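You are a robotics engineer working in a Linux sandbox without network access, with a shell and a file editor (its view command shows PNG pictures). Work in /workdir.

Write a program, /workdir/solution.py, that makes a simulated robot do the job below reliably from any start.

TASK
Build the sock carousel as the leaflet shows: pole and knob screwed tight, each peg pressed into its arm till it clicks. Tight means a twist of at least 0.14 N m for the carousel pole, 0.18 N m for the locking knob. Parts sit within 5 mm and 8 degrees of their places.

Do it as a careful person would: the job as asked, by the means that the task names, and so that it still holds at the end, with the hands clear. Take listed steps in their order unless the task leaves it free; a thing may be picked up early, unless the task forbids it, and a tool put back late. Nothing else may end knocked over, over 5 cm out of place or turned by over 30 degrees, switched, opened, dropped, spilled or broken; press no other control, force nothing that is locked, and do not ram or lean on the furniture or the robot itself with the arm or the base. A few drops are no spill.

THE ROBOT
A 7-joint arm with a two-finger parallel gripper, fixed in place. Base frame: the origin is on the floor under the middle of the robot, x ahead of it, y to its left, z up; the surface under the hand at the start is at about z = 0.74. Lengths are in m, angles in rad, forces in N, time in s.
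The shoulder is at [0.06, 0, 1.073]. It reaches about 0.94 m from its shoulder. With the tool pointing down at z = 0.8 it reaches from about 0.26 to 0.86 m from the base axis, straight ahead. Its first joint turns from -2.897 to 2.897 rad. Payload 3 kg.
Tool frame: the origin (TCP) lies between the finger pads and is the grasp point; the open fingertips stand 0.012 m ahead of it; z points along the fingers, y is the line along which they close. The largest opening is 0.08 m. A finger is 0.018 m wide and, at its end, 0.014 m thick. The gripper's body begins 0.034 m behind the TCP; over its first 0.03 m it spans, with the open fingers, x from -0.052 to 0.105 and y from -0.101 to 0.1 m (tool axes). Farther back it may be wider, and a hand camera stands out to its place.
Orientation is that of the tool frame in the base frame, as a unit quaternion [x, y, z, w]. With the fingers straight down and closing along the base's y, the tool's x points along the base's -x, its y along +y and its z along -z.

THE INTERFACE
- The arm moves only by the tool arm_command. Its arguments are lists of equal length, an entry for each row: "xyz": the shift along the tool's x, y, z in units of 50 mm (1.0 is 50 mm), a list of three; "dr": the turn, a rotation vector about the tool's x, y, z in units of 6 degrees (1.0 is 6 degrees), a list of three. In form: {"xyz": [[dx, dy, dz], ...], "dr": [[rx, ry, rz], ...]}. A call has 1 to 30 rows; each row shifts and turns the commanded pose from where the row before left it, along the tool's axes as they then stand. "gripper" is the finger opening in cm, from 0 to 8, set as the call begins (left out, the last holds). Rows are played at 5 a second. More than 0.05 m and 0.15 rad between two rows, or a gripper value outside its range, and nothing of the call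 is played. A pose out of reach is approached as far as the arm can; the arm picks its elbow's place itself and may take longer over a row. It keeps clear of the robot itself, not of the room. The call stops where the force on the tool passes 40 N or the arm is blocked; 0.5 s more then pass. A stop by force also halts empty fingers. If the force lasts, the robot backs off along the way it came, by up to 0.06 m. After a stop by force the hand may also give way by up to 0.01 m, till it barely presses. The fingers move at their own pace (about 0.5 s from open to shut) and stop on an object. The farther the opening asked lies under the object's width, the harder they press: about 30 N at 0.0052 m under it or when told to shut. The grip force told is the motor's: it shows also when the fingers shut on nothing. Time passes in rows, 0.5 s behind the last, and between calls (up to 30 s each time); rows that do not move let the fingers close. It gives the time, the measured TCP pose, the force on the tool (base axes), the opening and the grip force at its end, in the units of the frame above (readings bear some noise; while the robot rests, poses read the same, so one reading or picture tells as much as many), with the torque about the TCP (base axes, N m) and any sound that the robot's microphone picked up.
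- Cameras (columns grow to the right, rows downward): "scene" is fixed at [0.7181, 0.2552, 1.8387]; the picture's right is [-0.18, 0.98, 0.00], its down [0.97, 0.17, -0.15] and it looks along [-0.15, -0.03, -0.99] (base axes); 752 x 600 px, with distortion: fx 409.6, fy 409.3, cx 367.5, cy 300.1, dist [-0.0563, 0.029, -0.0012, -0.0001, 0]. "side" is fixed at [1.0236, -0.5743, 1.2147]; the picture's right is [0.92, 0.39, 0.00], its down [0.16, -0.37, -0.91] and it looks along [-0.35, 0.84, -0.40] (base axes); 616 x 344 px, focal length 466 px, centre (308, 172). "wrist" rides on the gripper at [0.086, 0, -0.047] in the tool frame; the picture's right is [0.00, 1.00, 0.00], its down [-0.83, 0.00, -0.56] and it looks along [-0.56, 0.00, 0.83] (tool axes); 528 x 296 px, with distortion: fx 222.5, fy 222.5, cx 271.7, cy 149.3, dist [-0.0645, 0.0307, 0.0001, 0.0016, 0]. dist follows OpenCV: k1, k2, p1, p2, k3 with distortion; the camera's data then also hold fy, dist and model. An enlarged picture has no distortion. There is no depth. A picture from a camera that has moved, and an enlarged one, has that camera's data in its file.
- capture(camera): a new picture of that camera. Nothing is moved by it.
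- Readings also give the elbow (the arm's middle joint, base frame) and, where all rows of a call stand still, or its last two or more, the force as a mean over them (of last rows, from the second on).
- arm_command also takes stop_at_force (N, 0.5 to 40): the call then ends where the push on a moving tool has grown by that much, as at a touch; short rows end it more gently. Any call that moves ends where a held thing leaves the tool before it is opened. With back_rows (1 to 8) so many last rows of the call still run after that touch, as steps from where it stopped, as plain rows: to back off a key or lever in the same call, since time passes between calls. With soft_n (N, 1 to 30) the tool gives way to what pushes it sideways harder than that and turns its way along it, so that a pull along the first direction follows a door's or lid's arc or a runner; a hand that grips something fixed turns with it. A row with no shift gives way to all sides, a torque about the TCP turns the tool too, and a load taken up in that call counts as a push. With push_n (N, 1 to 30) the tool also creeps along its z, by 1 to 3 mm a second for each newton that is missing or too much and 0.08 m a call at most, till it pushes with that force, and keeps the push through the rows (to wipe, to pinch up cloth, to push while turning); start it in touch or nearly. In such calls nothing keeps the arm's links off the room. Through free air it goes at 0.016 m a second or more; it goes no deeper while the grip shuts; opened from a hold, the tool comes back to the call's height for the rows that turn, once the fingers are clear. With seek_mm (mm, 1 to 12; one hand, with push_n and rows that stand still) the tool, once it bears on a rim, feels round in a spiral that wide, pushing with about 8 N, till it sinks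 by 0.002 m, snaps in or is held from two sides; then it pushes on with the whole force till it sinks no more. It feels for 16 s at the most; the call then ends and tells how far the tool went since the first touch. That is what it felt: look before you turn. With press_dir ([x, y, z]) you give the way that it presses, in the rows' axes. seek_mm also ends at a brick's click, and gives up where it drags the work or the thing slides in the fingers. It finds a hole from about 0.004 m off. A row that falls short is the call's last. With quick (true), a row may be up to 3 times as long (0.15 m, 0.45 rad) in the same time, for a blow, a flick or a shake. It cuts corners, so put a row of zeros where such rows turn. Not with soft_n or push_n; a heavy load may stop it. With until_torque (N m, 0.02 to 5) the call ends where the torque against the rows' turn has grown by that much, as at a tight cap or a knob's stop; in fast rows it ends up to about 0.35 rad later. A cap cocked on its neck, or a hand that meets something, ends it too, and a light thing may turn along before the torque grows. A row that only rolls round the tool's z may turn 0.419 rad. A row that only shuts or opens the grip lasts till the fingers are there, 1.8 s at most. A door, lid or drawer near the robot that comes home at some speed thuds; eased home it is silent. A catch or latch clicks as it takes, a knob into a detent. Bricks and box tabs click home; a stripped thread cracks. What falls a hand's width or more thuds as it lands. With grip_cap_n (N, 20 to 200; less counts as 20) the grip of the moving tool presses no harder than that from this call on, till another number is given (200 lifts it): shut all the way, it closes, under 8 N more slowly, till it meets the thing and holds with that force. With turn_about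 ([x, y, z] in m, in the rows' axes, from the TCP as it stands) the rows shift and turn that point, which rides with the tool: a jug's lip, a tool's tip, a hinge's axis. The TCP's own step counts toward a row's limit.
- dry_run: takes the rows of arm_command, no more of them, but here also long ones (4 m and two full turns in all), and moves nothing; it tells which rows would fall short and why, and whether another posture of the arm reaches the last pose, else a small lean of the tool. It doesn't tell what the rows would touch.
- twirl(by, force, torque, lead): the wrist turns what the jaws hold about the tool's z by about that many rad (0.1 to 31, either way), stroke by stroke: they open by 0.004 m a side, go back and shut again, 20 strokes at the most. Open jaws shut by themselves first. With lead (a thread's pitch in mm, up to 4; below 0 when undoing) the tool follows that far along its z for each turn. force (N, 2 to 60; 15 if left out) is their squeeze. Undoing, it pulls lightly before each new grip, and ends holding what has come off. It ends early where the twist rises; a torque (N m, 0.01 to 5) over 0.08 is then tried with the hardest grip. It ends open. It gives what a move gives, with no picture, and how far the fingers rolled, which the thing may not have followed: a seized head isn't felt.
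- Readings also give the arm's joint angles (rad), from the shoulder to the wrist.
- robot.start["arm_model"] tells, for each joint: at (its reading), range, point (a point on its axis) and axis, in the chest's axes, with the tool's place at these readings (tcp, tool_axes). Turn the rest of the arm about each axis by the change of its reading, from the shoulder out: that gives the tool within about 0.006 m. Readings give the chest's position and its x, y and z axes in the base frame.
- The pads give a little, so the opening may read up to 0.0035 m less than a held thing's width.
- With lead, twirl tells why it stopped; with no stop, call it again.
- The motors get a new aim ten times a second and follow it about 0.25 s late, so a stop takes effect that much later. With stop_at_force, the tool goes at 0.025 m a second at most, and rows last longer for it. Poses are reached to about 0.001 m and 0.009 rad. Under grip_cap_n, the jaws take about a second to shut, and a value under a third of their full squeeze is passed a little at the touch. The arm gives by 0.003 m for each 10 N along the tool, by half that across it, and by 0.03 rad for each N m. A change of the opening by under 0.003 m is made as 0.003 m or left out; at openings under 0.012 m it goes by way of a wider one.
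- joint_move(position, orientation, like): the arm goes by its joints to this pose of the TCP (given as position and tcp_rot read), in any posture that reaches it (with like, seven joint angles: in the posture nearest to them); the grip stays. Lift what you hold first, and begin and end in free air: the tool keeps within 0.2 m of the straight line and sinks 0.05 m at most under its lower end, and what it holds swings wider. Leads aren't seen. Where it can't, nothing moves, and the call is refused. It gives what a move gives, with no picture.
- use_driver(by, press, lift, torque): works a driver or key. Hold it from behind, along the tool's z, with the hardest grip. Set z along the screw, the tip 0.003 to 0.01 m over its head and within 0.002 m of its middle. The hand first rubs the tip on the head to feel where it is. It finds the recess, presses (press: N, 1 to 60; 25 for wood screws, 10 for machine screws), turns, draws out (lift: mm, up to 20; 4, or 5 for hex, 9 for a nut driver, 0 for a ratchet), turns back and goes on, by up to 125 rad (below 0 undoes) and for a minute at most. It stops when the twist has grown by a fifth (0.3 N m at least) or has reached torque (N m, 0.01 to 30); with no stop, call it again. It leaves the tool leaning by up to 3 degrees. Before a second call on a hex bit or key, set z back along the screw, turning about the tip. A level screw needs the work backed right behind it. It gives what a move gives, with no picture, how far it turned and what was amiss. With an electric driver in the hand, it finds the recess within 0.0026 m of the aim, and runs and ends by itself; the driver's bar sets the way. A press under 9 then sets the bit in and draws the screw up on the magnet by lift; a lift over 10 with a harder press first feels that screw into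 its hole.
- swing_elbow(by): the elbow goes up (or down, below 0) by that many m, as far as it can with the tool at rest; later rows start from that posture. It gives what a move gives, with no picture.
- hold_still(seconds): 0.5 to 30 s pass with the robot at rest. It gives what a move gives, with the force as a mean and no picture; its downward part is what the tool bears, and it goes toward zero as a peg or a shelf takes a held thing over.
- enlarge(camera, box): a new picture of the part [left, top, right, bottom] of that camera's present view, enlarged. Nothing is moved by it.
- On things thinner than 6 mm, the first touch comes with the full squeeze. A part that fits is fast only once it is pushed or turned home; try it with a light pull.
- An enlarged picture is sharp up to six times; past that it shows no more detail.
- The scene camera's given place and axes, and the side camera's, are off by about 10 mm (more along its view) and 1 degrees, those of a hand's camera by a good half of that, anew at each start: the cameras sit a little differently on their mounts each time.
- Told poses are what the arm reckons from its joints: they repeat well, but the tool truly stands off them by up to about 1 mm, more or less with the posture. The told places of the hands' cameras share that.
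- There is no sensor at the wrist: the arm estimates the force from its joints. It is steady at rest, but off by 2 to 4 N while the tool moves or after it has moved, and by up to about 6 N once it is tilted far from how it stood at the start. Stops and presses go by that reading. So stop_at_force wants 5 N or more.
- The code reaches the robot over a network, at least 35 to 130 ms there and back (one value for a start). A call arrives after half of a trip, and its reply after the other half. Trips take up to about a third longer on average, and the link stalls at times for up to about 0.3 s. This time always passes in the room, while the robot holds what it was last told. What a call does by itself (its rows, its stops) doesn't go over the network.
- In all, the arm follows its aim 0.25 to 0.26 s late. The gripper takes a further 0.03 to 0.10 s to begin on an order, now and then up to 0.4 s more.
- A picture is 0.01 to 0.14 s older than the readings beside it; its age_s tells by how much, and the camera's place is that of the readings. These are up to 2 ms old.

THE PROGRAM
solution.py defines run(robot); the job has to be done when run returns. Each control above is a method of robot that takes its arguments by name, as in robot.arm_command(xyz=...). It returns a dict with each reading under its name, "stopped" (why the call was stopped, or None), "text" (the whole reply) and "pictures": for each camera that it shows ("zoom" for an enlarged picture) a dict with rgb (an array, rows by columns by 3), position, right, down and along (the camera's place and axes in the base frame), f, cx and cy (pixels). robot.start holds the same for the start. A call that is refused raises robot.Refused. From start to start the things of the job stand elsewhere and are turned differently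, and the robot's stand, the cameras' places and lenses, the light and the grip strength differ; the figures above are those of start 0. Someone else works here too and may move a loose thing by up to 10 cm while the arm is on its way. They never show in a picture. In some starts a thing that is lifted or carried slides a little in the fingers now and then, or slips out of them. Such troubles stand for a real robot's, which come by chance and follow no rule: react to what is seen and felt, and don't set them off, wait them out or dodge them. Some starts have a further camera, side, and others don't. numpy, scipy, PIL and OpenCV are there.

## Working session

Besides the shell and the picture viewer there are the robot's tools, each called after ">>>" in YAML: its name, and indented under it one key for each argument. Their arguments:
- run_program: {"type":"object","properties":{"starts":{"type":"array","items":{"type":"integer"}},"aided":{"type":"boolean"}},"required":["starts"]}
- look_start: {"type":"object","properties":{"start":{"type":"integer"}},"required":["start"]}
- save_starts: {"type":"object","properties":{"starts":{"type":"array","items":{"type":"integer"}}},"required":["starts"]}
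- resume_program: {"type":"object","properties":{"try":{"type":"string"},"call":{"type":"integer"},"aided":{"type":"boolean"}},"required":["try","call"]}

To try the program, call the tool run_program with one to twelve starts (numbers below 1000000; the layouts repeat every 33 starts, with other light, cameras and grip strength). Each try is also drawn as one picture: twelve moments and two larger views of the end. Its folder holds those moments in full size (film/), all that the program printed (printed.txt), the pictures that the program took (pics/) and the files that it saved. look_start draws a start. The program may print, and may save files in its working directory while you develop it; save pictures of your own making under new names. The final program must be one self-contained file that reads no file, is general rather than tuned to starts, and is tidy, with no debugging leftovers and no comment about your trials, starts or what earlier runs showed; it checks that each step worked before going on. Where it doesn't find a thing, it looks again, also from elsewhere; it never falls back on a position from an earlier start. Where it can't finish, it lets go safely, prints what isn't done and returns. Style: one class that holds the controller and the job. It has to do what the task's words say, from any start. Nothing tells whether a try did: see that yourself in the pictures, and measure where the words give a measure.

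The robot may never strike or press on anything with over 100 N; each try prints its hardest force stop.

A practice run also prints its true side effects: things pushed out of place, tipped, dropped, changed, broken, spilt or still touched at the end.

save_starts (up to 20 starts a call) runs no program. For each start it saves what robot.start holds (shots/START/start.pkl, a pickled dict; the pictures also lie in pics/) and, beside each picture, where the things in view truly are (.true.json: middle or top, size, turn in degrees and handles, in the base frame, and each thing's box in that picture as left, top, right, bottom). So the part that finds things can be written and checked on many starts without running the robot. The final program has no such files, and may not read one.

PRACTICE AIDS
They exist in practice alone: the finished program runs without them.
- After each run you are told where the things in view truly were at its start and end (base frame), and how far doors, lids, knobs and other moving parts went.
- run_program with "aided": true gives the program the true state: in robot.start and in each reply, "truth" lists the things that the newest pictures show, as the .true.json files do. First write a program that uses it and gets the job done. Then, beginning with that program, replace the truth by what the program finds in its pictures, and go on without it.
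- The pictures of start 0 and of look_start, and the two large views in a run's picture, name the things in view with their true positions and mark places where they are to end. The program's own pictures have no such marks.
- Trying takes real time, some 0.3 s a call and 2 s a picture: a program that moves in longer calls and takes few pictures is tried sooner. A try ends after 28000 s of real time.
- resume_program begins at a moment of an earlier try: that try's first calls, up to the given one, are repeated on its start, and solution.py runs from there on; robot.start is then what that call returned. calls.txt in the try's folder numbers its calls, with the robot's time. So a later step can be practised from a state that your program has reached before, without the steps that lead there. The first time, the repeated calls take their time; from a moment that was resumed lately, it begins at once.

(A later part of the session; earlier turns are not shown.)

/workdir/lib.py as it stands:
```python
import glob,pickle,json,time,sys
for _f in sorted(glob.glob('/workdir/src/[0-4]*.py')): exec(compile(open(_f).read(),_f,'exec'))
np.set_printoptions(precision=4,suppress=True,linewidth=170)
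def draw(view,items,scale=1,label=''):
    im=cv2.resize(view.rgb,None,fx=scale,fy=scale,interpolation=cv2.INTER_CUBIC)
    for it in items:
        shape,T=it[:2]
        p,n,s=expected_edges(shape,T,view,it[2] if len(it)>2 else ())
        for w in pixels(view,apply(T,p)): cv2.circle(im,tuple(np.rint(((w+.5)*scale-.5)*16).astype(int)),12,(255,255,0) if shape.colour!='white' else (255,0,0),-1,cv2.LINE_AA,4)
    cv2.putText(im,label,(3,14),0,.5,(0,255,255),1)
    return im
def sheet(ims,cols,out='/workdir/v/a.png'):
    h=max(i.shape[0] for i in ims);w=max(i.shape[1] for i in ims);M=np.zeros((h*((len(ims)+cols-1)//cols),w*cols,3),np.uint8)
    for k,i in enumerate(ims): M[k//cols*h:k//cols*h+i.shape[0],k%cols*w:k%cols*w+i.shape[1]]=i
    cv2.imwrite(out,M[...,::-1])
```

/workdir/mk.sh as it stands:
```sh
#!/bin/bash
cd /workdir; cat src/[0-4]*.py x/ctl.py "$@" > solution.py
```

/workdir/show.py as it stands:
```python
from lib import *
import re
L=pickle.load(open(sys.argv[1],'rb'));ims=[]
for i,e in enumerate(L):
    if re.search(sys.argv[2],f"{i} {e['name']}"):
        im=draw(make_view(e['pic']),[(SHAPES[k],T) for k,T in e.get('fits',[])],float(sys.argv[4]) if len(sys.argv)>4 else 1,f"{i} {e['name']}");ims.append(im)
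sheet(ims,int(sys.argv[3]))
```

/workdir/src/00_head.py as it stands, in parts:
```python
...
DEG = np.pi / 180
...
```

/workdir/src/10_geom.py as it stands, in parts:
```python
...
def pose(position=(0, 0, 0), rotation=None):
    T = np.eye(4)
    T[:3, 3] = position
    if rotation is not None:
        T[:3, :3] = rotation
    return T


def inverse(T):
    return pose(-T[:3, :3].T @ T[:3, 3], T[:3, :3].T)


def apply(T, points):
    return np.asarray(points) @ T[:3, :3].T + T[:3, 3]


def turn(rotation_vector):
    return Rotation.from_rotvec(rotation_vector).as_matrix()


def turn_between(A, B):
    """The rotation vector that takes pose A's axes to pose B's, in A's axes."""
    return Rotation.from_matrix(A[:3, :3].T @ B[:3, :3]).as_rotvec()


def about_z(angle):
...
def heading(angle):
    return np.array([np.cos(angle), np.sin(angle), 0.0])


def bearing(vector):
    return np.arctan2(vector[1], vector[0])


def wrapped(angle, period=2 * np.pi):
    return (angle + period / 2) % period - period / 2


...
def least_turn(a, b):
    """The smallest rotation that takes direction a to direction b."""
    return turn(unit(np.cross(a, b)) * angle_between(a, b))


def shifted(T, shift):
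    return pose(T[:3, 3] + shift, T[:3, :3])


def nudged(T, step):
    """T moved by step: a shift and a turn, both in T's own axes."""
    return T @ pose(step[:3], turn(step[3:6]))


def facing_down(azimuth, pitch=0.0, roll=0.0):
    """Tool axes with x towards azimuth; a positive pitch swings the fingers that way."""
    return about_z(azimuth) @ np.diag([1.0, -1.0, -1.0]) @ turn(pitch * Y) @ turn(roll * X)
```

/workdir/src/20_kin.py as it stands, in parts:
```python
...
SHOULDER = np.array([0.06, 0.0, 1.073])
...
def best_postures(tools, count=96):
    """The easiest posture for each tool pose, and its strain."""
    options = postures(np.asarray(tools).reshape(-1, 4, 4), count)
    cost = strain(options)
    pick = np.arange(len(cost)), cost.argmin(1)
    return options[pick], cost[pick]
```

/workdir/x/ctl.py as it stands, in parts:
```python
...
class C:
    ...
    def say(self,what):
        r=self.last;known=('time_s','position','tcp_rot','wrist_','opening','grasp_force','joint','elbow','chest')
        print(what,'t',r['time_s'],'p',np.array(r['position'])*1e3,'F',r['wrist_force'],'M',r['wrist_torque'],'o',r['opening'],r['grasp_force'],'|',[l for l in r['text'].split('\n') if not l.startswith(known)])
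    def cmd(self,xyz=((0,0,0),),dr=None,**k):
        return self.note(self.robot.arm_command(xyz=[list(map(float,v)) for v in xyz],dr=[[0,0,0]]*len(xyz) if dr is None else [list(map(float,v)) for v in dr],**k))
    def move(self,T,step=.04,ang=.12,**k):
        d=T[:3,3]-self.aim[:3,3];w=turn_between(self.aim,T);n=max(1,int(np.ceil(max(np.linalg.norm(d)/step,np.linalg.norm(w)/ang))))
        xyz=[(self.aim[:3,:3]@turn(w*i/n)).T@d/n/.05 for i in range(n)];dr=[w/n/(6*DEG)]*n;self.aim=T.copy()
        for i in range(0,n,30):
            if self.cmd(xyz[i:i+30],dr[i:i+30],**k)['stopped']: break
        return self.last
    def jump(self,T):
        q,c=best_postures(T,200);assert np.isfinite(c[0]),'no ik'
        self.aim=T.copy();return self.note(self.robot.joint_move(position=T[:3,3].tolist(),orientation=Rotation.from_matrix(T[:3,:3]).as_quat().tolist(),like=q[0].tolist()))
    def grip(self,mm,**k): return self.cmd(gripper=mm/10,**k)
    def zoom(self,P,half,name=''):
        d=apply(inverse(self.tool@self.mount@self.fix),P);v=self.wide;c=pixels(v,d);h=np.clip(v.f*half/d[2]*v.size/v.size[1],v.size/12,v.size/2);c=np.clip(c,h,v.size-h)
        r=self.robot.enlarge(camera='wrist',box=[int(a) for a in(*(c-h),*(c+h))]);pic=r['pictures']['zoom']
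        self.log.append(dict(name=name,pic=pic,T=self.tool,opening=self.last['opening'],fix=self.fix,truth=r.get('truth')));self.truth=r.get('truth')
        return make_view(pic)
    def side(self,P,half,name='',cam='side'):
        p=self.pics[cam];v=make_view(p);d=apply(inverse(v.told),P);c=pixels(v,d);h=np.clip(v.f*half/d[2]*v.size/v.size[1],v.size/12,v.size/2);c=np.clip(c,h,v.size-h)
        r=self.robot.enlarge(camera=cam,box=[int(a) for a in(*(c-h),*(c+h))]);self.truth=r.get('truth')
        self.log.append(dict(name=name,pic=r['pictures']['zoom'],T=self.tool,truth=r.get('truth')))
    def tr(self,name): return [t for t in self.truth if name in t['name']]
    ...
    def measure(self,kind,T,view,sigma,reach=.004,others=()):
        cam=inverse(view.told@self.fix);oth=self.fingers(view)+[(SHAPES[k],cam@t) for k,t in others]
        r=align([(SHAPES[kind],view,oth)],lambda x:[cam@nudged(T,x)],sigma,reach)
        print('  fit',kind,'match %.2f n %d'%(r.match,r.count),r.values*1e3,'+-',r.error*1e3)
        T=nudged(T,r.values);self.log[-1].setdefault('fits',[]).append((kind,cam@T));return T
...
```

View /workdir/v/a.png

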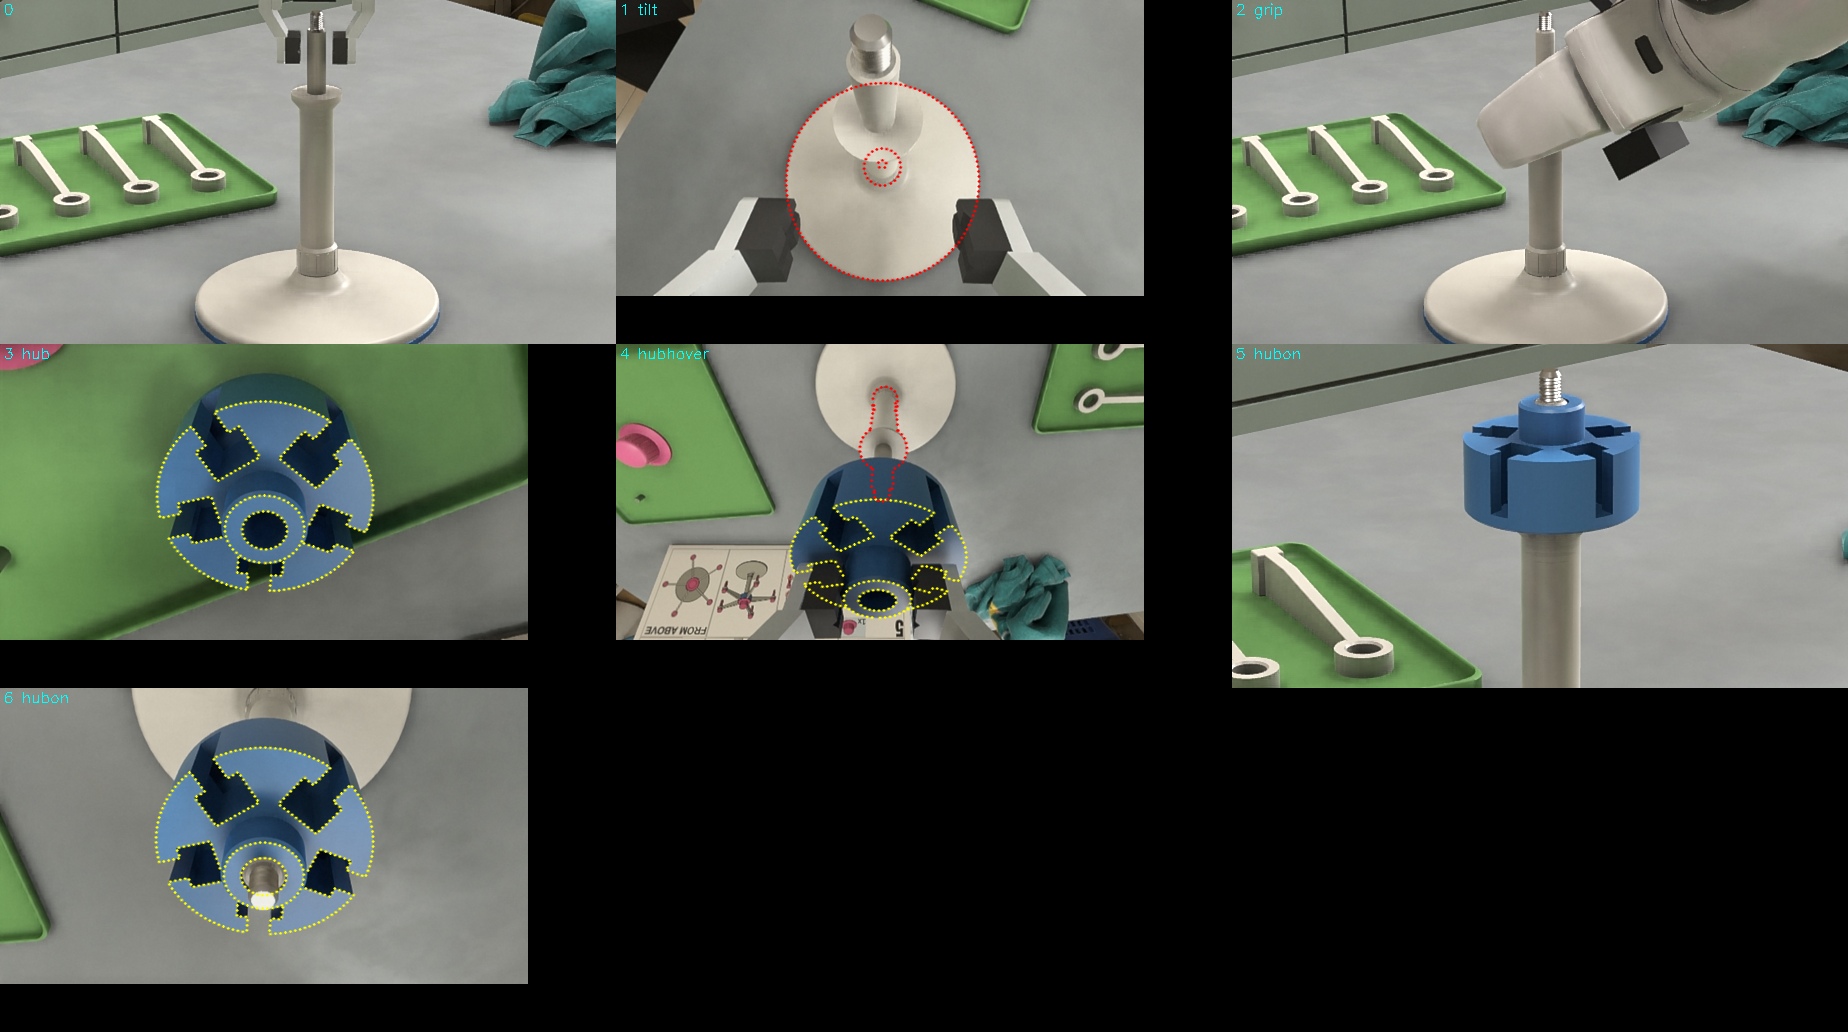

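```bash
cd /workdir; cat > x/e6.py <<'E'
def job(c):
    c.pics=pickle.load(open('/workdir/shots/16/start.pkl','rb'))['pictures'];c.fix=nudged(np.eye(4),[0.0033,0.0052,0.0073,-0.0071,-0.0036,-0.0025])
    F=np.array([.4497,.3842,.74]);c.side(F+.1*Z,.11);az=bearing(F)+np.pi
    def st(w):
        t=c.last['truth'];g=lambda n:[a for a in t if n in a['name']][0]
        print(w,'Mz',c.last['wrist_torque'][2],'F',c.last['wrist_force'],'o',c.last['opening'],'pole',g('pole')['yaw'],'foot',g('foot')['yaw'],'rel',g('pole')['yaw']-g('foot')['yaw'],g('foot')['centre'],c.last['stopped'])
    c.grip(0);c.cmd([(0,0,0)]*3,[(0,0,3.2)]*3);st('roll');c.grip(50);c.aim=c.tool.copy();c.move(shifted(c.aim,.06*Z))
    R=facing_down(az-60*DEG,55*DEG);G=pose(F+.149*Z,R)
    c.jump(nudged(G,[0,0,-.05,0,0,0]));c.zoom(F+.12*Z,.1,'tilt')
    c.move(nudged(G,[0,0,-.002,0,0,0]),stop_at_force=8);c.grip(0);c.say('grip');c.side(F+.14*Z,.06,'grip');c.zoom(F+.15*Z,.05,'tilt');c.side(F+.1*Z,.11,'grip')
    def spin(a): c.move(pose(F+about_z(a*DEG)@(c.aim[:3,3]-F),about_z(a*DEG)@c.aim[:3,:3]))
    for i in range(14): spin(-2);st('cw')
    for i in range(8): spin(2);st('ccw')
    for i in range(4): spin(-6);st('cw')
    c.grip(50);c.move(nudged(c.aim,[0,0,-.05,0,0,0]));c.move(shifted(c.aim,.08*Z));st('end')
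E
./mk.sh x/e6.py
```

```text
(no output)
```

>>> resume_program:
  try: "005_start16"
  call: 25
  aided: true

```text
start 16: the program ran to its end; ended at 181 s after 41 calls; force stops 0; side effects: none; picture: runs/010_start16/film.png
truly, at the start (base frame, m): weighted carousel foot middle [0.45, 0.385, 0.761], turned 40.0 degrees; slotted hub middle [0.736, 0.283, 0.764], turned 16.0 degrees; carousel arm middle [0.104, 0.447, 0.755], turned -45.0 degrees; carousel arm middle [0.143, 0.487, 0.755], turned -45.0 degrees; carousel arm middle [0.183, 0.526, 0.755], turned -45.0 degrees; carousel arm middle [0.223, 0.566, 0.755], turned -45.0 degrees; carousel arm middle [0.262, 0.605, 0.755], turned -45.0 degrees; carousel pole middle [0.806, 0.201, 0.83], turned -44.0 degrees; locking knob middle [0.705, 0.187, 0.76], turned -147.0 degrees; swivel peg middle [0.542, 0.17, 0.777], turned -44.0 degrees; swivel peg middle [0.578, 0.136, 0.777], turned -44.0 degrees; swivel peg middle [0.789, 0.119, 0.759], turned 48.0 degrees; swivel peg middle [0.789, 0.066, 0.749], turned -30.0 degrees; swivel peg middle [0.672, 0.079, 0.752], turned 81.0 degrees; green arm tray middle [0.183, 0.526, 0.746], turned -45.0 degrees
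truly, at the end (base frame, m): weighted carousel foot middle [0.448, 0.385, 0.761], turned 39.0 degrees; slotted hub middle [0.736, 0.283, 0.764], turned 16.0 degrees; carousel arm middle [0.104, 0.447, 0.755], turned -45.0 degrees; carousel arm middle [0.143, 0.487, 0.755], turned -45.0 degrees; carousel arm middle [0.183, 0.526, 0.755], turned -45.0 degrees; carousel arm middle [0.223, 0.566, 0.755], turned -45.0 degrees; carousel arm middle [0.262, 0.605, 0.755], turned -45.0 degrees; carousel pole middle [0.448, 0.385, 0.856], turned -18.0 degrees; locking knob middle [0.705, 0.187, 0.76], turned -147.0 degrees; swivel peg middle [0.542, 0.17, 0.777], turned -44.0 degrees; swivel peg middle [0.578, 0.136, 0.777], turned -44.0 degrees; swivel peg middle [0.789, 0.119, 0.759], turned 48.0 degrees; swivel peg middle [0.789, 0.066, 0.749], turned -30.0 degrees; swivel peg middle [0.672, 0.079, 0.752], turned 81.0 degrees; green peg tray middle [0.686, 0.177, 0.767], turned -44.0 degrees; leaflet middle [0.832, 0.485, 0.873], turned -49.0 degrees
-50.0 [0.449, 0.384, 0.761] None
cw Mz -0.04 F [-0.7, -1.7, -1.1] o 0.0308 pole -12.0 foot 40.0 rel -52.0 [0.449, 0.384, 0.761] None
cw Mz 0.17 F [-0.3, -0.8, -0.9] o 0.0308 pole -14.0 foot 40.0 rel -54.0 [0.449, 0.384, 0.761] None
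cw Mz 0.15 F [0.1, -0.5, -1.0] o 0.0308 pole -16.0 foot 40.0 rel -56.0 [0.449, 0.384, 0.761] None
cw Mz 0.55 F [-3.2, -1.6, -0.4] o 0.0308 pole -17.0 foot 40.0 rel -57.0 [0.449, 0.384, 0.761] None
cw Mz 0.54 F [-4.4, -0.8, 0.1] o 0.0308 pole -17.0 foot 40.0 rel -57.0 [0.449, 0.384, 0.761] None
cw Mz 0.47 F [-3.9, -1.8, 0.7] o 0.0308 pole -17.0 foot 39.0 rel -56.0 [0.449, 0.384, 0.761] None
cw Mz 0.53 F [-0.2, -2.9, 0.4] o 0.0308 pole -17.0 foot 39.0 rel -56.0 [0.449, 0.384, 0.761] None
cw Mz 0.43 F [-1.8, -3.6, 0.8] o 0.0308 pole -17.0 foot 39.0 rel -56.0 [0.449, 0.384, 0.761] None
cw Mz 0.42 F [-1.8, -2.4, -0.3] o 0.0308 pole -17.0 foot 39.0 rel -56.0 [0.449, 0.384, 0.761] None
cw Mz 0.59 F [-1.4, -2.4, -0.4] o 0.0308 pole -17.0 foot 39.0 rel -56.0 [0.449, 0.384, 0.761] None
cw Mz 0.44 F [-3.2, -1.5, 0.5] o 0.0308 pole -17.0 foot 39.0 rel -56.0 [0.449, 0.384, 0.761] None
cw Mz 0.31 F [1.0, -2.1, -0.5] o 0.0308 pole -17.0 foot 39.0 rel -56.0 [0.449, 0.384, 0.761] None
ccw Mz -0.23 F [1.2, 0.3, 0.4] o 0.0308 pole -17.0 foot 39.0 rel -56.0 [0.449, 0.384, 0.761] None
ccw Mz -0.14 F [1.3, 0.7, 0.0] o 0.0308 pole -14.0 foot 39.0 rel -53.0 [0.449, 0.384, 0.761] None
ccw Mz -0.27 F [0.9, -0.9, -0.1] o 0.0308 pole -13.0 foot 39.0 rel -52.0 [0.449, 0.384, 0.761] None
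ccw Mz -0.22 F [1.8, -0.7, -0.5] o 0.0304 pole -11.0 foot 39.0 rel -50.0 [0.449, 0.384, 0.761] None
ccw Mz -0.2 F [2.6, 0.4, -0.8] o 0.0304 pole -9.0 foot 39.0 rel -48.0 [0.449, 0.384, 0.761] None
ccw Mz -0.38 F [2.9, -0.1, -0.3] o 0.0304 pole -6.0 foot 39.0 rel -45.0 [0.449, 0.384, 0.761] None
ccw Mz -0.23 F [2.3, -1.1, -0.2] o 0.0304 pole -5.0 foot 39.0 rel -44.0 [0.449, 0.384, 0.761] None
ccw Mz -0.23 F [0.4, -2.3, 0.6] o 0.0308 pole -2.0 foot 40.0 rel -42.0 [0.448, 0.384, 0.761] None
cw Mz 0.08 F [-0.8, -1.4, -0.4] o 0.0308 pole -8.0 foot 39.0 rel -47.0 [0.449, 0.384, 0.761] None
cw Mz 0.27 F [-0.3, -0.3, -1.6] o 0.0308 pole -14.0 foot 39.0 rel -53.0 [0.449, 0.384, 0.761] None
cw Mz 0.43 F [-2.8, -1.8, -0.6] o 0.0308 pole -17.0 foot 39.0 rel -56.0 [0.449, 0.384, 0.761] None
cw Mz 0.43 F [-1.1, -3.5, -0.3] o 0.0308 pole -18.0 foot 39.0 rel -57.0 [0.448, 0.385, 0.761] None
end Mz -0.04 F [-0.9, -1.0, -0.4] o 0.0495 pole -18.0 foot 39.0 rel -57.0 [0.448, 0.385, 0.761] None
```

```bash
cd /workdir; head -20 runs/010_start16/printed.txt | cut -c1-200; python show.py runs/010_start16/log.pkl '^[123]' 3
```

```text
roll Mz 0.1 F [-0.6, -0.7, 0.6] o 0.0117 pole -6.0 foot 40.0 rel -46.0 [0.449, 0.384, 0.761] None
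grip t 154.1 p [451.  383.6 889.9] F [-1.7, -3.6, 0.5] M [0.17, 0.17, -0.13] o 0.0308 31.4 | ['mean force: [-1.59, -3.39, 0.48]']
cw Mz -0.01 F [-0.5, -2.1, 0.0] o 0.0308 pole -8.0 foot 40.0 rel -48.0 [0.449, 0.384, 0.761] None
cw Mz -0.08 F [-3.8, -2.6, 0.5] o 0.0308 pole -10.0 foot 40.0 rel -50.0 [0.449, 0.384, 0.761] None
cw Mz -0.04 F [-0.7, -1.7, -1.1] o 0.0308 pole -12.0 foot 40.0 rel -52.0 [0.449, 0.384, 0.761] None
cw Mz 0.17 F [-0.3, -0.8, -0.9] o 0.0308 pole -14.0 foot 40.0 rel -54.0 [0.449, 0.384, 0.761] None
cw Mz 0.15 F [0.1, -0.5, -1.0] o 0.0308 pole -16.0 foot 40.0 rel -56.0 [0.449, 0.384, 0.761] None
cw Mz 0.55 F [-3.2, -1.6, -0.4] o 0.0308 pole -17.0 foot 40.0 rel -57.0 [0.449, 0.384, 0.761] None
cw Mz 0.54 F [-4.4, -0.8, 0.1] o 0.0308 pole -17.0 foot 40.0 rel -57.0 [0.449, 0.384, 0.761] None
cw Mz 0.47 F [-3.9, -1.8, 0.7] o 0.0308 pole -17.0 foot 39.0 rel -56.0 [0.449, 0.384, 0.761] None
cw Mz 0.53 F [-0.2, -2.9, 0.4] o 0.0308 pole -17.0 foot 39.0 rel -56.0 [0.449, 0.384, 0.761] None
cw Mz 0.43 F [-1.8, -3.6, 0.8] o 0.0308 pole -17.0 foot 39.0 rel -56.0 [0.449, 0.384, 0.761] None
cw Mz 0.42 F [-1.8, -2.4, -0.3] o 0.0308 pole -17.0 foot 39.0 rel -56.0 [0.449, 0.384, 0.761] None
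cw Mz 0.59 F [-1.4, -2.4, -0.4] o 0.0308 pole -17.0 foot 39.0 rel -56.0 [0.449, 0.384, 0.761] None
cw Mz 0.44 F [-3.2, -1.5, 0.5] o 0.0308 pole -17.0 foot 39.0 rel -56.0 [0.449, 0.384, 0.761] None
cw Mz 0.31 F [1.0, -2.1, -0.5] o 0.0308 pole -17.0 foot 39.0 rel -56.0 [0.449, 0.384, 0.761] None
ccw Mz -0.23 F [1.2, 0.3, 0.4] o 0.0308 pole -17.0 foot 39.0 rel -56.0 [0.449, 0.384, 0.761] None
ccw Mz -0.14 F [1.3, 0.7, 0.0] o 0.0308 pole -14.0 foot 39.0 rel -53.0 [0.449, 0.384, 0.761] None
ccw Mz -0.27 F [0.9, -0.9, -0.1] o 0.0308 pole -13.0 foot 39.0 rel -52.0 [0.449, 0.384, 0.761] None
ccw Mz -0.22 F [1.8, -0.7, -0.5] o 0.0304 pole -11.0 foot 39.0 rel -50.0 [0.449, 0.384, 0.761] None
```

```bash
cd /workdir; cat > x/e7.py <<'E'
def job(c):
    c.pics=pickle.load(open('/workdir/shots/16/start.pkl','rb'))['pictures'];c.fix=nudged(np.eye(4),[0.0033,0.0052,0.0073,-0.0071,-0.0036,-0.0025])
    F=np.array([.4494,.384,.74]);hub=pose(F+.1513*Z,about_z(35.6*DEG))
    mids=[[0.262,0.605],[0.223,0.566],[0.183,0.526],[0.143,0.487],[0.104,0.447]]
    for k in range(5):
        arm=pose([*mids[k],.744],about_z(-45*DEG))@pose([-.083,0,0])
        g=pose([.05,0,.0145],facing_down(np.pi))
        c.move(shifted(c.aim,max(0,1.02-c.aim[2,3])*Z));c.grip(30)
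        c.jump(shifted(arm@g@pose([-.03,0,0]),.24*Z));c.move(shifted(c.aim,-.15*Z))
        arm=c.measure('arm',arm,c.zoom(apply(arm,[.083,0,.01]),.08,'arm'),[.003,.003,.0005,.002,.002,.02])
        c.move(shifted(arm@g,.03*Z));c.move(arm@g,stop_at_force=10);c.grip(0);c.say('grip');held=inverse(c.tool)@arm
        slot=hub@pose([0,0,.005],about_z([2,3,4,1,0][k]*72*DEG))
        c.move(shifted(c.aim,.22*Z));c.jump(shifted(slot@inverse(held),.06*Z));c.move(shifted(c.aim,-.033*Z))
        v=c.zoom(apply(slot,[.012,0,.027]),.04,'hover')
        A=c.measure('arm',c.tool@held,v,[.001,.0003,.001,.003,.01,.003],reach=.002,others=[('pole',pose(F+.03*Z))]);held=inverse(c.tool)@A
        H=c.measure('hub',hub,v,[.002,.002,.0005,.002,.002,.02],others=[('arm',A),('pole',pose(F+.03*Z))]);slot=H@inverse(hub)@slot;hub=H
        print('rel',apply(inverse(slot)@A,[.02,0,0])*1e3,turn_between(slot,A)/DEG)
        c.move(shifted(slot,.0245*Z)@pose([0,[0,0,.0007,0,0][k],0])@pose([[0,0,0,.0007,0][k],0,0])@inverse(held));c.say('pre');c.side(F+.18*Z,.04,'pre')
        c.move(shifted(c.aim,-.028*Z),step=.004,stop_at_force=7);c.say('touch');print(apply(inverse(slot)@c.tool@held,[.02,0,0])*1e3)
        if apply(inverse(slot)@c.tool@held,[.02,0,0])[2]>.004:
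            c.cmd([(0,0,0)]*3,push_n=6,seek_mm=2);c.aim=c.tool.copy();c.say('seek');print(apply(inverse(slot)@c.tool@held,[.02,0,0])*1e3)
        if k==0:
            c.move(shifted(c.aim,.001*Z))
            for i in range(2):
                c.move(pose(F+about_z(5*DEG)@(c.aim[:3,3]-F),about_z(5*DEG)@c.aim[:3,:3]));c.say('spin')
            hub=hub@pose([0,0,0],about_z(10*DEG))
        c.grip(30);c.move(shifted(c.aim,.06*Z));c.side(F+.15*Z,.1,'in');print(c.tr('hub'),[(t['centre'],t['yaw'],t['tilt']) for t in c.tr('carousel arm')])
        hub=c.measure('hub',hub,c.zoom(F+.17*Z,.045,'hubon'),[.002,.002,.001,.002,.002,.1]);print(bearing(hub[:3,0])/DEG)
E
./mk.sh x/e7.py
```

```text
(no output)
```

>>> resume_program:
  try: "009_start16"
  call: 86
  aided: true

```text
start 16: the program crashed; ended at 250 s after 32 calls; force stops 0; side effects: carousel arm is still touched; picture: runs/011_start16/film.png
truly, at the start (base frame, m): weighted carousel foot middle [0.45, 0.385, 0.761], turned 40.0 degrees; slotted hub middle [0.736, 0.283, 0.764], turned 16.0 degrees; carousel arm middle [0.104, 0.447, 0.755], turned -45.0 degrees; carousel arm middle [0.143, 0.487, 0.755], turned -45.0 degrees; carousel arm middle [0.183, 0.526, 0.755], turned -45.0 degrees; carousel arm middle [0.223, 0.566, 0.755], turned -45.0 degrees; carousel arm middle [0.262, 0.605, 0.755], turned -45.0 degrees; carousel pole middle [0.806, 0.201, 0.83], turned -44.0 degrees; locking knob middle [0.705, 0.187, 0.76], turned -147.0 degrees; swivel peg middle [0.542, 0.17, 0.777], turned -44.0 degrees; swivel peg middle [0.578, 0.136, 0.777], turned -44.0 degrees; swivel peg middle [0.789, 0.119, 0.759], turned 48.0 degrees; swivel peg middle [0.789, 0.066, 0.749], turned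 -30.0 degrees; swivel peg middle [0.672, 0.079, 0.752], turned 81.0 degrees; green arm tray middle [0.183, 0.526, 0.746], turned -45.0 degrees
truly, at the end (base frame, m): weighted carousel foot middle [0.45, 0.384, 0.761], turned 40.0 degrees; slotted hub middle [0.449, 0.384, 0.91], turned 45.0 degrees; carousel arm middle [0.104, 0.447, 0.755], turned -45.0 degrees; carousel arm middle [0.143, 0.487, 0.755], turned -45.0 degrees; carousel arm middle [0.183, 0.526, 0.755], turned -45.0 degrees; carousel arm middle [0.223, 0.566, 0.975], turned -45.0 degrees; carousel arm middle [0.368, 0.371, 0.901], turned -171.0 degrees; carousel pole middle [0.45, 0.384, 0.856], turned -16.0 degrees; locking knob middle [0.705, 0.187, 0.76], turned -147.0 degrees; swivel peg middle [0.542, 0.17, 0.777], turned -44.0 degrees; swivel peg middle [0.578, 0.136, 0.777], turned -44.0 degrees; swivel peg middle [0.789, 0.119, 0.759], turned 48.0 degrees; swivel peg middle [0.789, 0.066, 0.749], turned -30.0 degrees; swivel peg middle [0.672, 0.079, 0.752], turned 81.0 degrees; green arm tray middle [0.183, 0.526, 0.746], turned -45.0 degrees
.1346 0.4636 2.9374 9.3127 2.8398]
  fit hub match 0.94 n 293 [ 1.4064 -0.593   0.4407 -0.2513  0.4044  0.3325] +- [0.0747 0.0733 0.113  1.8227 1.8458 2.8157]
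rel [20.7299  0.7081 26.8025] [-0.3225 -0.0048 -0.246 ]
pre t 226.0 p [399.8 384.8 936.1] F [-1.2, 0.0, 0.7] M [-0.03, 0.03, -0.03] o 0.007 31.0 | []
touch t 228.4 p [399.8 385.1 909.7] F [-2.1, 0.0, 5.9] M [-0.18, -0.02, 0.07] o 0.007 30.9 | []
[20.2434 -0.1775 -1.5117]
spin t 230.1 p [400.5 381.  909.5] F [-1.2, 1.1, 5.0] M [-0.06, 0.06, -0.03] o 0.007 30.8 | []
spin t 231.0 p [401.1 376.1 909.7] F [-1.4, 1.7, 4.2] M [-0.27, 0.12, 0.05] o 0.007 31.1 | []
[{'name': 'slotted hub', 'centre': [0.449, 0.384, 0.91], 'size': [0.064, 0.064, 0.04], 'yaw': 45.0, 'tilt': 1, 'foot_top_z': [0.89, 0.931]}] [([0.104, 0.447, 0.755], -45.0, 0), ([0.143, 0.487, 0.755], -45.0, 0), ([0.183, 0.526, 0.755], -45.0, 0), ([0.223, 0.566, 0.755], -45.0, 0), ([0.368, 0.371, 0.901], -171.0, 5)]
  fit hub match 0.88 n 353 [ -0.3914   0.4803   0.2573  -0.3981  -0.9382 -16.4297] +- [0.0776 0.0766 0.1836 1.9161 1.9385 2.4301]
44.677713670133365
  fit arm match 0.99 n 121 [-0.4759  0.4644  0.4698 -0.0173 -1.2001 -3.2663] +- [0.2099 0.1829 0.406  1.9984 1.8439 2.5652]
grip t 247.3 p [199.4 589.9 758.8] F [-0.9, 0.9, 2.8] M [-0.12, 0.05, -0.03] o 0.007 31.1 | ['mean force: [-0.86, 0.96, 2.71]']
Traceback (most recent call last):
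  File "solution.py", line 506, in run
    try: job(c)
         ~~~^^^
  File "solution.py", line 520, in job
    c.move(shifted(c.aim,.22*Z));c.jump(shifted(slot@inverse(held),.06*Z));c.move(shifted(c.aim,-.033*Z))
                                 ~~~~~~^^^^^^^^^^^^^^^^^^^^^^^^^^^^^^^^^^^
  File "solution.py", line 475, in jump
    self.aim=T.copy();return self.note(self.robot.joint_move(position=T[:3,3].tolist(),orientation=Rotation.from_matrix(T[:3,:3]).as_quat().tolist(),like=q[0].tolist()))
                                       ~~~~~~~~~~~~~~~~~~~~~^^^^^^^^^^^^^^^^^^^^^^^^^^^^^^^^^^^^^^^^^^^^^^^^^^^^^^^^^^^^^^^^^^^^^^^^^^^^^^^^^^^^^^^^^^^^^^^^^^^^^^^^^^^^
Refused: it found no way there; nothing moved
```

```bash
cd /workdir; head -5 runs/011_start16/printed.txt | cut -c1-200; python show.py runs/011_start16/log.pkl . 3; cat > t.py <<'E'
from lib import *
for a in range(0,360,20):
    print(a,*best_postures(pose([.45,.384,.97],facing_down(a*DEG)),200))
E
python t.py
```

```text
  fit arm match 1.00 n 120 [-0.2395  1.1951  0.5015 -0.0253 -1.274  -2.4472] +- [0.2236 0.1813 0.4076 1.9984 1.8502 2.574 ]
grip t 215.9 p [239.4 629.2 758.9] F [-2.0, -0.6, 0.9] M [0.09, 0.1, -0.03] o 0.007 30.7 | ['mean force: [-2.13, -0.21, 1.32]']
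  fit arm match 1.00 n 45 [-0.5604  0.1924 -0.4527 -0.3852 -2.8282  0.3905] +- [0.5907 0.1346 0.4636 2.9374 9.3127 2.8398]
  fit hub match 0.94 n 293 [ 1.4064 -0.593   0.4407 -0.2513  0.4044  0.3325] +- [0.0747 0.0733 0.113  1.8227 1.8458 2.8157]
rel [20.7299  0.7081 26.8025] [-0.3225 -0.0048 -0.246 ]
0 [[ 0.6904  0.1244  0.0884  2.1909 -0.0149  0.8268 -2.3534]] [0.0022]
20 [[ 0.6589  0.1248  0.1203  2.1909 -0.0203  0.8269 -2.6986]] [0.0041]
40 [[ 0.8649  0.1244 -0.0884  2.1909  0.0149  0.8268 -3.0726]] [0.0022]
60 [[ 0.3787  0.1347  0.4045  2.1905 -0.0718  0.8285 -3.3603]] [0.0521]
80 [[-0.447   0.3998  1.2746  2.1689 -0.4904  0.9115 -3.4178]] [1.2218]
100 [[ 1.9884  0.3816 -1.2573  2.1708  0.4679  0.9035  1.8468]] [1.1449]
120 [[ 1.0643  0.1293 -0.2905  2.1907  0.0502  0.8276  1.7893]] [0.0286]
140 [[ 0.8019  0.124  -0.0246  2.1909  0.0041  0.8267  1.4729]] [0.0002]
160 [[ 0.77    0.1239  0.0077  2.1909 -0.0013  0.8267  1.1276]] [0.]
180 [[ 0.7382  0.124   0.04    2.1909 -0.0067  0.8267  0.7824]] [0.0004]
200 [[ 0.7064  0.1242  0.0721  2.1909 -0.0121  0.8268  0.4372]] [0.0015]
220 [[ 0.6748  0.1246  0.1042  2.1909 -0.0176  0.8268  0.0919]] [0.003]
240 [[ 0.8809  0.1246 -0.1046  2.1909  0.0176  0.8268 -0.282 ]] [0.0031]
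260 [[ 0.8493  0.1242 -0.0726  2.1909  0.0122  0.8268 -0.6273]] [0.0015]
280 [[ 0.8176  0.124  -0.0404  2.1909  0.0068  0.8267 -0.9725]] [0.0005]
300 [[ 0.7857  0.1239 -0.0082  2.1909  0.0014  0.8267 -1.3177]] [0.]
320 [[ 0.7539  0.1239  0.0241  2.1909 -0.004   0.8267 -1.6629]] [0.0002]
340 [[ 0.7221  0.1241  0.0563  2.1909 -0.0095  0.8268 -2.0082]] [0.0009]
```

View /workdir/v/a.png

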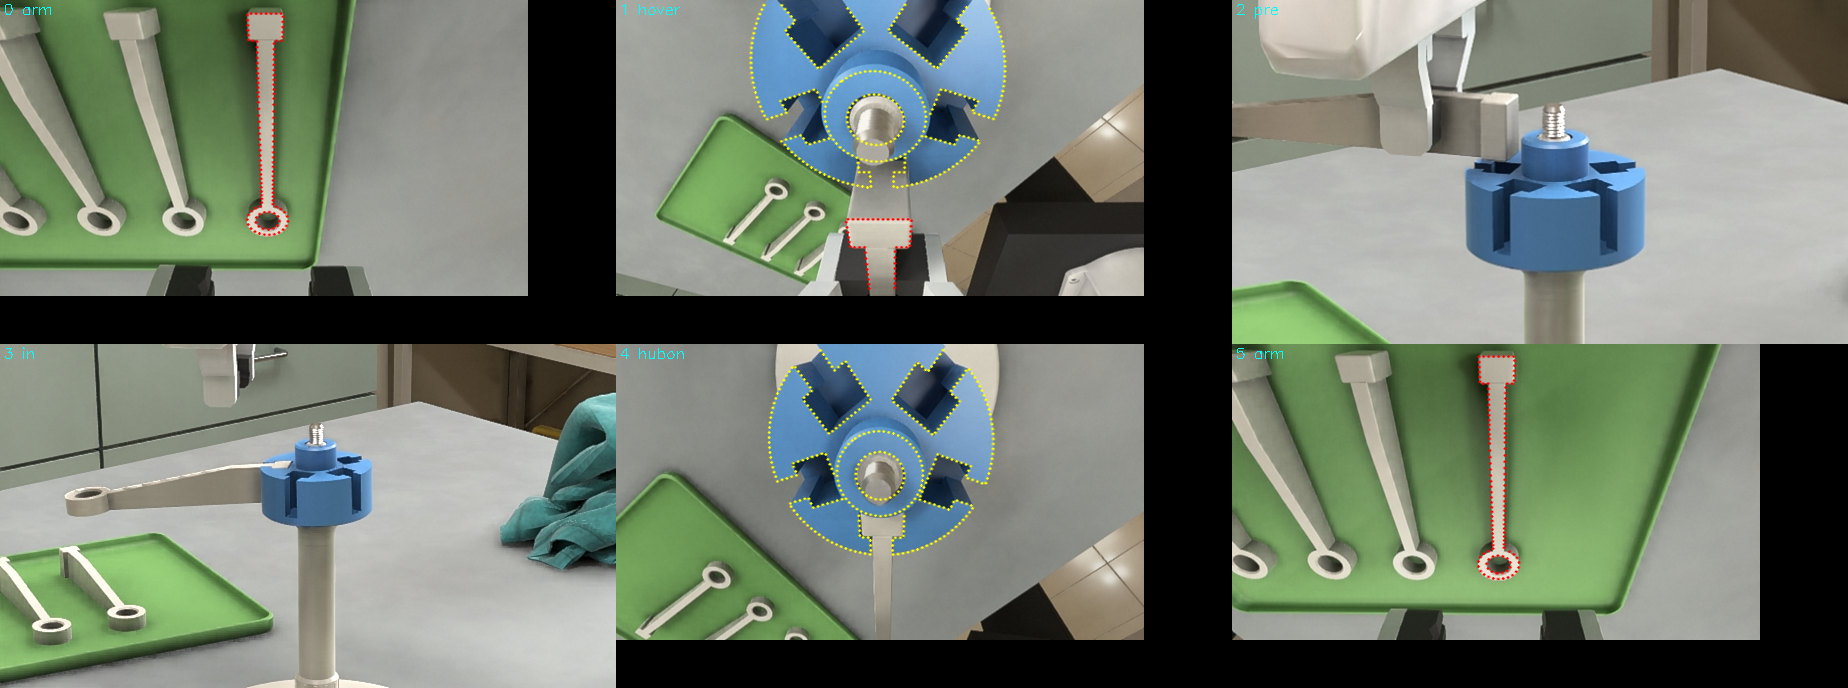

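```bash
cd /workdir; python - <<'E'
s=open('x/ctl.py').read()
s=s.replace("    def grip(self,mm",'''    def follow(self,path,**k):
        xyz=[];dr=[];A=self.aim
        for T in path:
            d=T[:3,3]-A[:3,3];w=turn_between(A,T);n=max(1,int(np.ceil(max(np.linalg.norm(d)/.048,np.linalg.norm(w)/.145))))
            xyz+=[(A[:3,:3]@turn(w*i/n)).T@d/n/.05 for i in range(n)];dr+=[w/n/(6*DEG)]*n;A=T
        self.aim=A.copy()
        for i in range(0,len(xyz),30):
            if self.cmd(xyz[i:i+30],dr[i:i+30],**k)['stopped']: self.say('STOPPED');break
    def fly(self,B,h=1.03):
        A=self.aim;q,c=best_postures(B,200);assert np.isfinite(c[0]),'no ik';q=q[0]
        def split(T):
            S=least_turn(-Z,T[:3,2]);d=T[:3,3]-SHOULDER
            return np.array([np.hypot(*d[:2]),bearing(d),max(h,T[2,3]),bearing((S.T@T[:3,:3])[:,0]),*Rotation.from_matrix(S).as_rotvec()])
        a,b=split(A),split(B);want=a[3]+b[1]-a[1]-(q[6]-self.q[6]);b[3]=want+wrapped(b[3]-want)
        n=int(max(np.linalg.norm(B[:2,3]-A[:2,3])/.044,np.linalg.norm((b-a)[3:])/.135))+1
        path=[pose([*(SHOULDER+v[0]*heading(v[1]))[:2],v[2]],turn(v[4:])@facing_down(v[3])) for v in np.linspace(a,b,n+1)]
        self.follow(path+[B]);print('  fly q',self.q,'want',q,'err',(self.tool[:3,3]-B[:3,3])*1e3)
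    def grip(self,mm''')
open('x/ctl.py','w').write(s)
E
grep -n . runs/011_start16/calls.txt | sed -n '98,112p'
cat > x/e8.py <<'E'
def job(c):
    c.pics=pickle.load(open('/workdir/shots/16/start.pkl','rb'))['pictures'];c.fix=nudged(np.eye(4),[0.0033,0.0052,0.0073,-0.0071,-0.0036,-0.0025])
    F=np.array([.4494,.384,.74]);hub=pose(F+.1513*Z,about_z(35.6*DEG))
    mids=[[0.262,0.605],[0.223,0.566],[0.183,0.526],[0.143,0.487],[0.104,0.447]]
    offs=[(0,0),(0,.0008),(.0008,0),(0,-.0014),(-.0014,0)]
    for k in range(5):
        arm=pose([*mids[k],.744],about_z(-45*DEG))@pose([-.083,0,0])
        gs=[pose([.05,0,.0145],facing_down(np.pi,p*DEG)) for p in(0,-15,15,-25,25)]
        q,cost=best_postures([arm@g for g in gs],200);print(cost,q[:,6]);g=gs[np.argmin(cost+[0,.1,.1,.2,.2])]
        c.grip(30);c.fly(shifted(arm@g@pose([-.03,0,0]),.09*Z),1.0)
        arm=c.measure('arm',arm,c.zoom(apply(arm,[.083,0,.01]),.08,'arm'),[.003,.003,.0005,.002,.002,.02])
        c.move(shifted(arm@g,.03*Z));c.move(arm@g,stop_at_force=10);c.grip(0);c.say('grip');held=inverse(c.tool)@arm
        slot=hub@pose([0,0,.005],about_z(2*72*DEG))
        c.fly(shifted(slot@inverse(held),.027*Z),1.0)
        v=c.zoom(apply(slot,[.012,0,.027]),.04,'hover')
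        A=c.measure('arm',c.tool@held,v,[.001,.0003,.001,.003,.01,.003],reach=.002,others=[('pole',pose(F+.03*Z))]);held=inverse(c.tool)@A
        H=c.measure('hub',hub,v,[.002,.002,.0005,.002,.002,.04],others=[('arm',A),('pole',pose(F+.03*Z))]);slot=H@inverse(hub)@slot;hub=H
        print('rel',apply(inverse(slot)@A,[.02,0,0])*1e3,turn_between(slot,A)/DEG)
        c.move(shifted(slot,.0245*Z)@pose([*offs[k],0])@inverse(held));print('pre',apply(inverse(slot)@c.tool@held,[.02,0,0])*1e3)
        c.move(shifted(c.aim,-.028*Z),step=.004,stop_at_force=7);c.say('touch');print(apply(inverse(slot)@c.tool@held,[.02,0,0])*1e3)
        if apply(inverse(slot)@c.tool@held,[.02,0,0])[2]>.004:
            c.cmd([(0,0,0)]*3,push_n=6,seek_mm=2,press_dir=(-c.tool[2,:3]).tolist());c.aim=c.tool.copy();c.say('seek');print(apply(inverse(slot)@c.tool@held,[.02,0,0])*1e3)
        if k<4:
            c.move(shifted(c.aim,.002*Z))
            c.follow([pose(F+about_z(-a*DEG)@(c.aim[:3,3]-F),about_z(-a*DEG)@c.aim[:3,:3]) for a in range(6,73,6)]);c.say('spin')
        c.grip(30);c.move(shifted(c.aim,.06*Z));c.side(F+.15*Z,.1,'in');print(c.tr('hub')[0]['yaw'],[(t['centre'],t['yaw'],t['tilt']) for t in c.tr('carousel arm') if t['centre'][2]>.8])
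        hub=c.measure('hub',hub,c.zoom(F+.17*Z,.045,'hubon'),[.002,.002,.001,.002,.002,.1]);print(bearing(hub[:3,0])/DEG)
E
./mk.sh x/e8.py
```

```text
98:98 225.1 s enlarge
99:99 226.0 s arm_command
100:100 226.1 s enlarge
101:101 228.4 s arm_command
102:102 229.3 s arm_command
103:103 230.1 s arm_command
104:104 231.0 s arm_command
105:105 232.0 s arm_command
106:106 233.0 s arm_command
107:107 233.2 s enlarge
108:108 233.3 s enlarge
109:109 234.4 s arm_command
110:110 235.2 s arm_command
111:111 241.8 s joint_move
112:112 243.2 s arm_command
```

>>> resume_program:
  try: "009_start16"
  call: 86
  aided: true

```text
start 16: the program ran to its end; ended at 377 s after 86 calls; force stops 0; side effects: none; picture: runs/012_start16/film.png
truly, at the start (base frame, m): weighted carousel foot middle [0.45, 0.385, 0.761], turned 40.0 degrees; slotted hub middle [0.736, 0.283, 0.764], turned 16.0 degrees; carousel arm middle [0.104, 0.447, 0.755], turned -45.0 degrees; carousel arm middle [0.143, 0.487, 0.755], turned -45.0 degrees; carousel arm middle [0.183, 0.526, 0.755], turned -45.0 degrees; carousel arm middle [0.223, 0.566, 0.755], turned -45.0 degrees; carousel arm middle [0.262, 0.605, 0.755], turned -45.0 degrees; carousel pole middle [0.806, 0.201, 0.83], turned -44.0 degrees; locking knob middle [0.705, 0.187, 0.76], turned -147.0 degrees; swivel peg middle [0.542, 0.17, 0.777], turned -44.0 degrees; swivel peg middle [0.578, 0.136, 0.777], turned -44.0 degrees; swivel peg middle [0.789, 0.119, 0.759], turned 48.0 degrees; swivel peg middle [0.789, 0.066, 0.749], turned -30.0 degrees; swivel peg middle [0.672, 0.079, 0.752], turned 81.0 degrees; green arm tray middle [0.183, 0.526, 0.746], turned -45.0 degrees
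truly, at the end (base frame, m): weighted carousel foot middle [0.45, 0.384, 0.761], turned 40.0 degrees; slotted hub middle [0.45, 0.384, 0.91], turned 123.0 degrees; carousel arm middle [0.37, 0.363, 0.902], turned -165.0 degrees; carousel arm middle [0.21, 0.552, 0.755], turned -95.0 degrees; carousel arm middle [0.502, 0.447, 0.902], turned 51.0 degrees; carousel arm middle [0.526, 0.353, 0.902], turned -21.0 degrees; carousel arm middle [0.445, 0.302, 0.902], turned -93.0 degrees; carousel pole middle [0.45, 0.384, 0.856], turned -17.0 degrees; locking knob middle [0.705, 0.187, 0.76], turned -147.0 degrees; swivel peg middle [0.542, 0.17, 0.777], turned -44.0 degrees; swivel peg middle [0.578, 0.136, 0.777], turned -44.0 degrees; swivel peg middle [0.789, 0.119, 0.759], turned 48.0 degrees; swivel peg middle [0.789, 0.066, 0.749], turned -30.0 degrees; swivel peg middle [0.672, 0.079, 0.752], turned 81.0 degrees; green arm tray middle [0.183, 0.526, 0.746], turned -45.0 degrees; green peg tray middle [0.686, 0.177, 0.767], turned -44.0 degrees
3 -3.303  -0.0611] +- [0.4822 0.2672 0.8953 2.9846 9.9002 2.9683]
  fit hub match 0.89 n 314 [ 0.1136 -0.2431 -0.0662 -0.1046  0.4819  2.5018] +- [0.0732 0.0721 0.1487 1.8914 1.9192 2.6929]
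rel [18.4985  0.5441 24.8193] [-0.0889 -0.1704 -0.3821]
pre [20.0819 -0.9554 23.4613]
touch t 323.6 p [398.2 383.7 908.6] F [-0.2, 0.8, 2.2] M [-0.27, 0.27, 0.04] o 0.0 24.3 | []
[19.9578 -1.0272 -4.5384]
spin t 327.5 p [433.6 432.8 910.3] F [-2.3, -0.3, 1.5] M [-0.24, 0.02, -0.15] o 0.0 24.2 | []
122.0 [([0.503, 0.447, 0.902], 50.0, 5), ([0.526, 0.354, 0.901], -22.0, 5), ([0.444, 0.302, 0.902], -94.0, 5)]
  fit hub match 0.92 n 390 [ -0.2195   0.2825  -0.0537   0.7276  -0.1822 206.106 ] +- [0.0699 0.0693 0.1891 1.928  1.9182 2.6409]
49.80996912549111
[0.2497 0.2687 0.1909 0.2048 0.4139] [ 1.7893 -3.3891  1.7605 -3.3891  0.7536]
  fly q [-0.532 -0.36   2.1    2.524  0.658  0.525  1.794] want [ 2.563   0.3214 -1.0006  2.5335  0.5842  0.5031  1.8468] err [ 0.3213  0.8787 -1.1   ]
  fit arm match 1.00 n 120 [-1.037   0.6644  0.482  -0.0229 -1.2479 -3.7083] +- [0.2321 0.1811 0.4056 1.9983 1.8459 2.5611]
grip t 341.8 p [ 80.2 472.  758.3] F [-0.4, 1.2, 2.1] M [-0.35, 0.18, 0.0] o 0.007 31.0 | ['mean force: [-0.46, 1.18, 2.11]']
  fly q [ 0.286  0.084  0.539  2.361 -0.07   0.709 -2.496] want [ 0.9996  0.0701 -0.1704  2.3623  0.0098  0.7096 -2.5548] err [ 0.7209  0.0706 -1.3687]
  fit arm match 0.98 n 43 [ 0.1042  0.3394  0.3191 -0.6783 -1.9674  0.7007] +- [0.6192 0.1447 0.4837 2.9383 9.3692 2.8557]
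  fit hub match 0.90 n 287 [ 1.1052 -0.2583 -0.1213  1.1282 -0.1593  4.45  ] +- [0.0788 0.083  0.1248 1.879  1.8576 3.0845]
rel [20.5333  0.9859 26.0453] [-0.0928 -0.1915 -0.486 ]
pre [18.6377  0.1481 24.0941]
touch t 353.3 p [403.9 373.3 930.6] F [-1.8, 0.2, 0.9] M [-0.15, 0.06, -0.09] o 0.007 30.8 | ["stopped in row 4: the force on the tool changed by as much as was asked; the commanded pose now lies on the row's line, as far along as the tool got"]
[18.866  -0.0889 19.7524]
seek t 373.7 p [402.2 372.2 908.5] F [-1.0, -0.1, 8.1] M [-0.05, -0.25, -0.06] o 0.007 30.9 | ['mean force: [-2.21, -0.55, 5.49]', 'the tool went since the first touch: [-0.0017, -0.0002, -0.0008]']
[20.5594  1.0103 -1.976 ]
123.0 [([0.37, 0.363, 0.902], -165.0, 4), ([0.502, 0.447, 0.902], 51.0, 4), ([0.526, 0.353, 0.902], -21.0, 4), ([0.445, 0.302, 0.902], -93.0, 4)]
  fit hub match 0.90 n 354 [-0.691  -0.3294 -0.5094 -0.0712 -0.2312 11.1537] +- [0.0785 0.0817 0.1739 1.8978 1.9024 2.7456]
50.704019599188555
```

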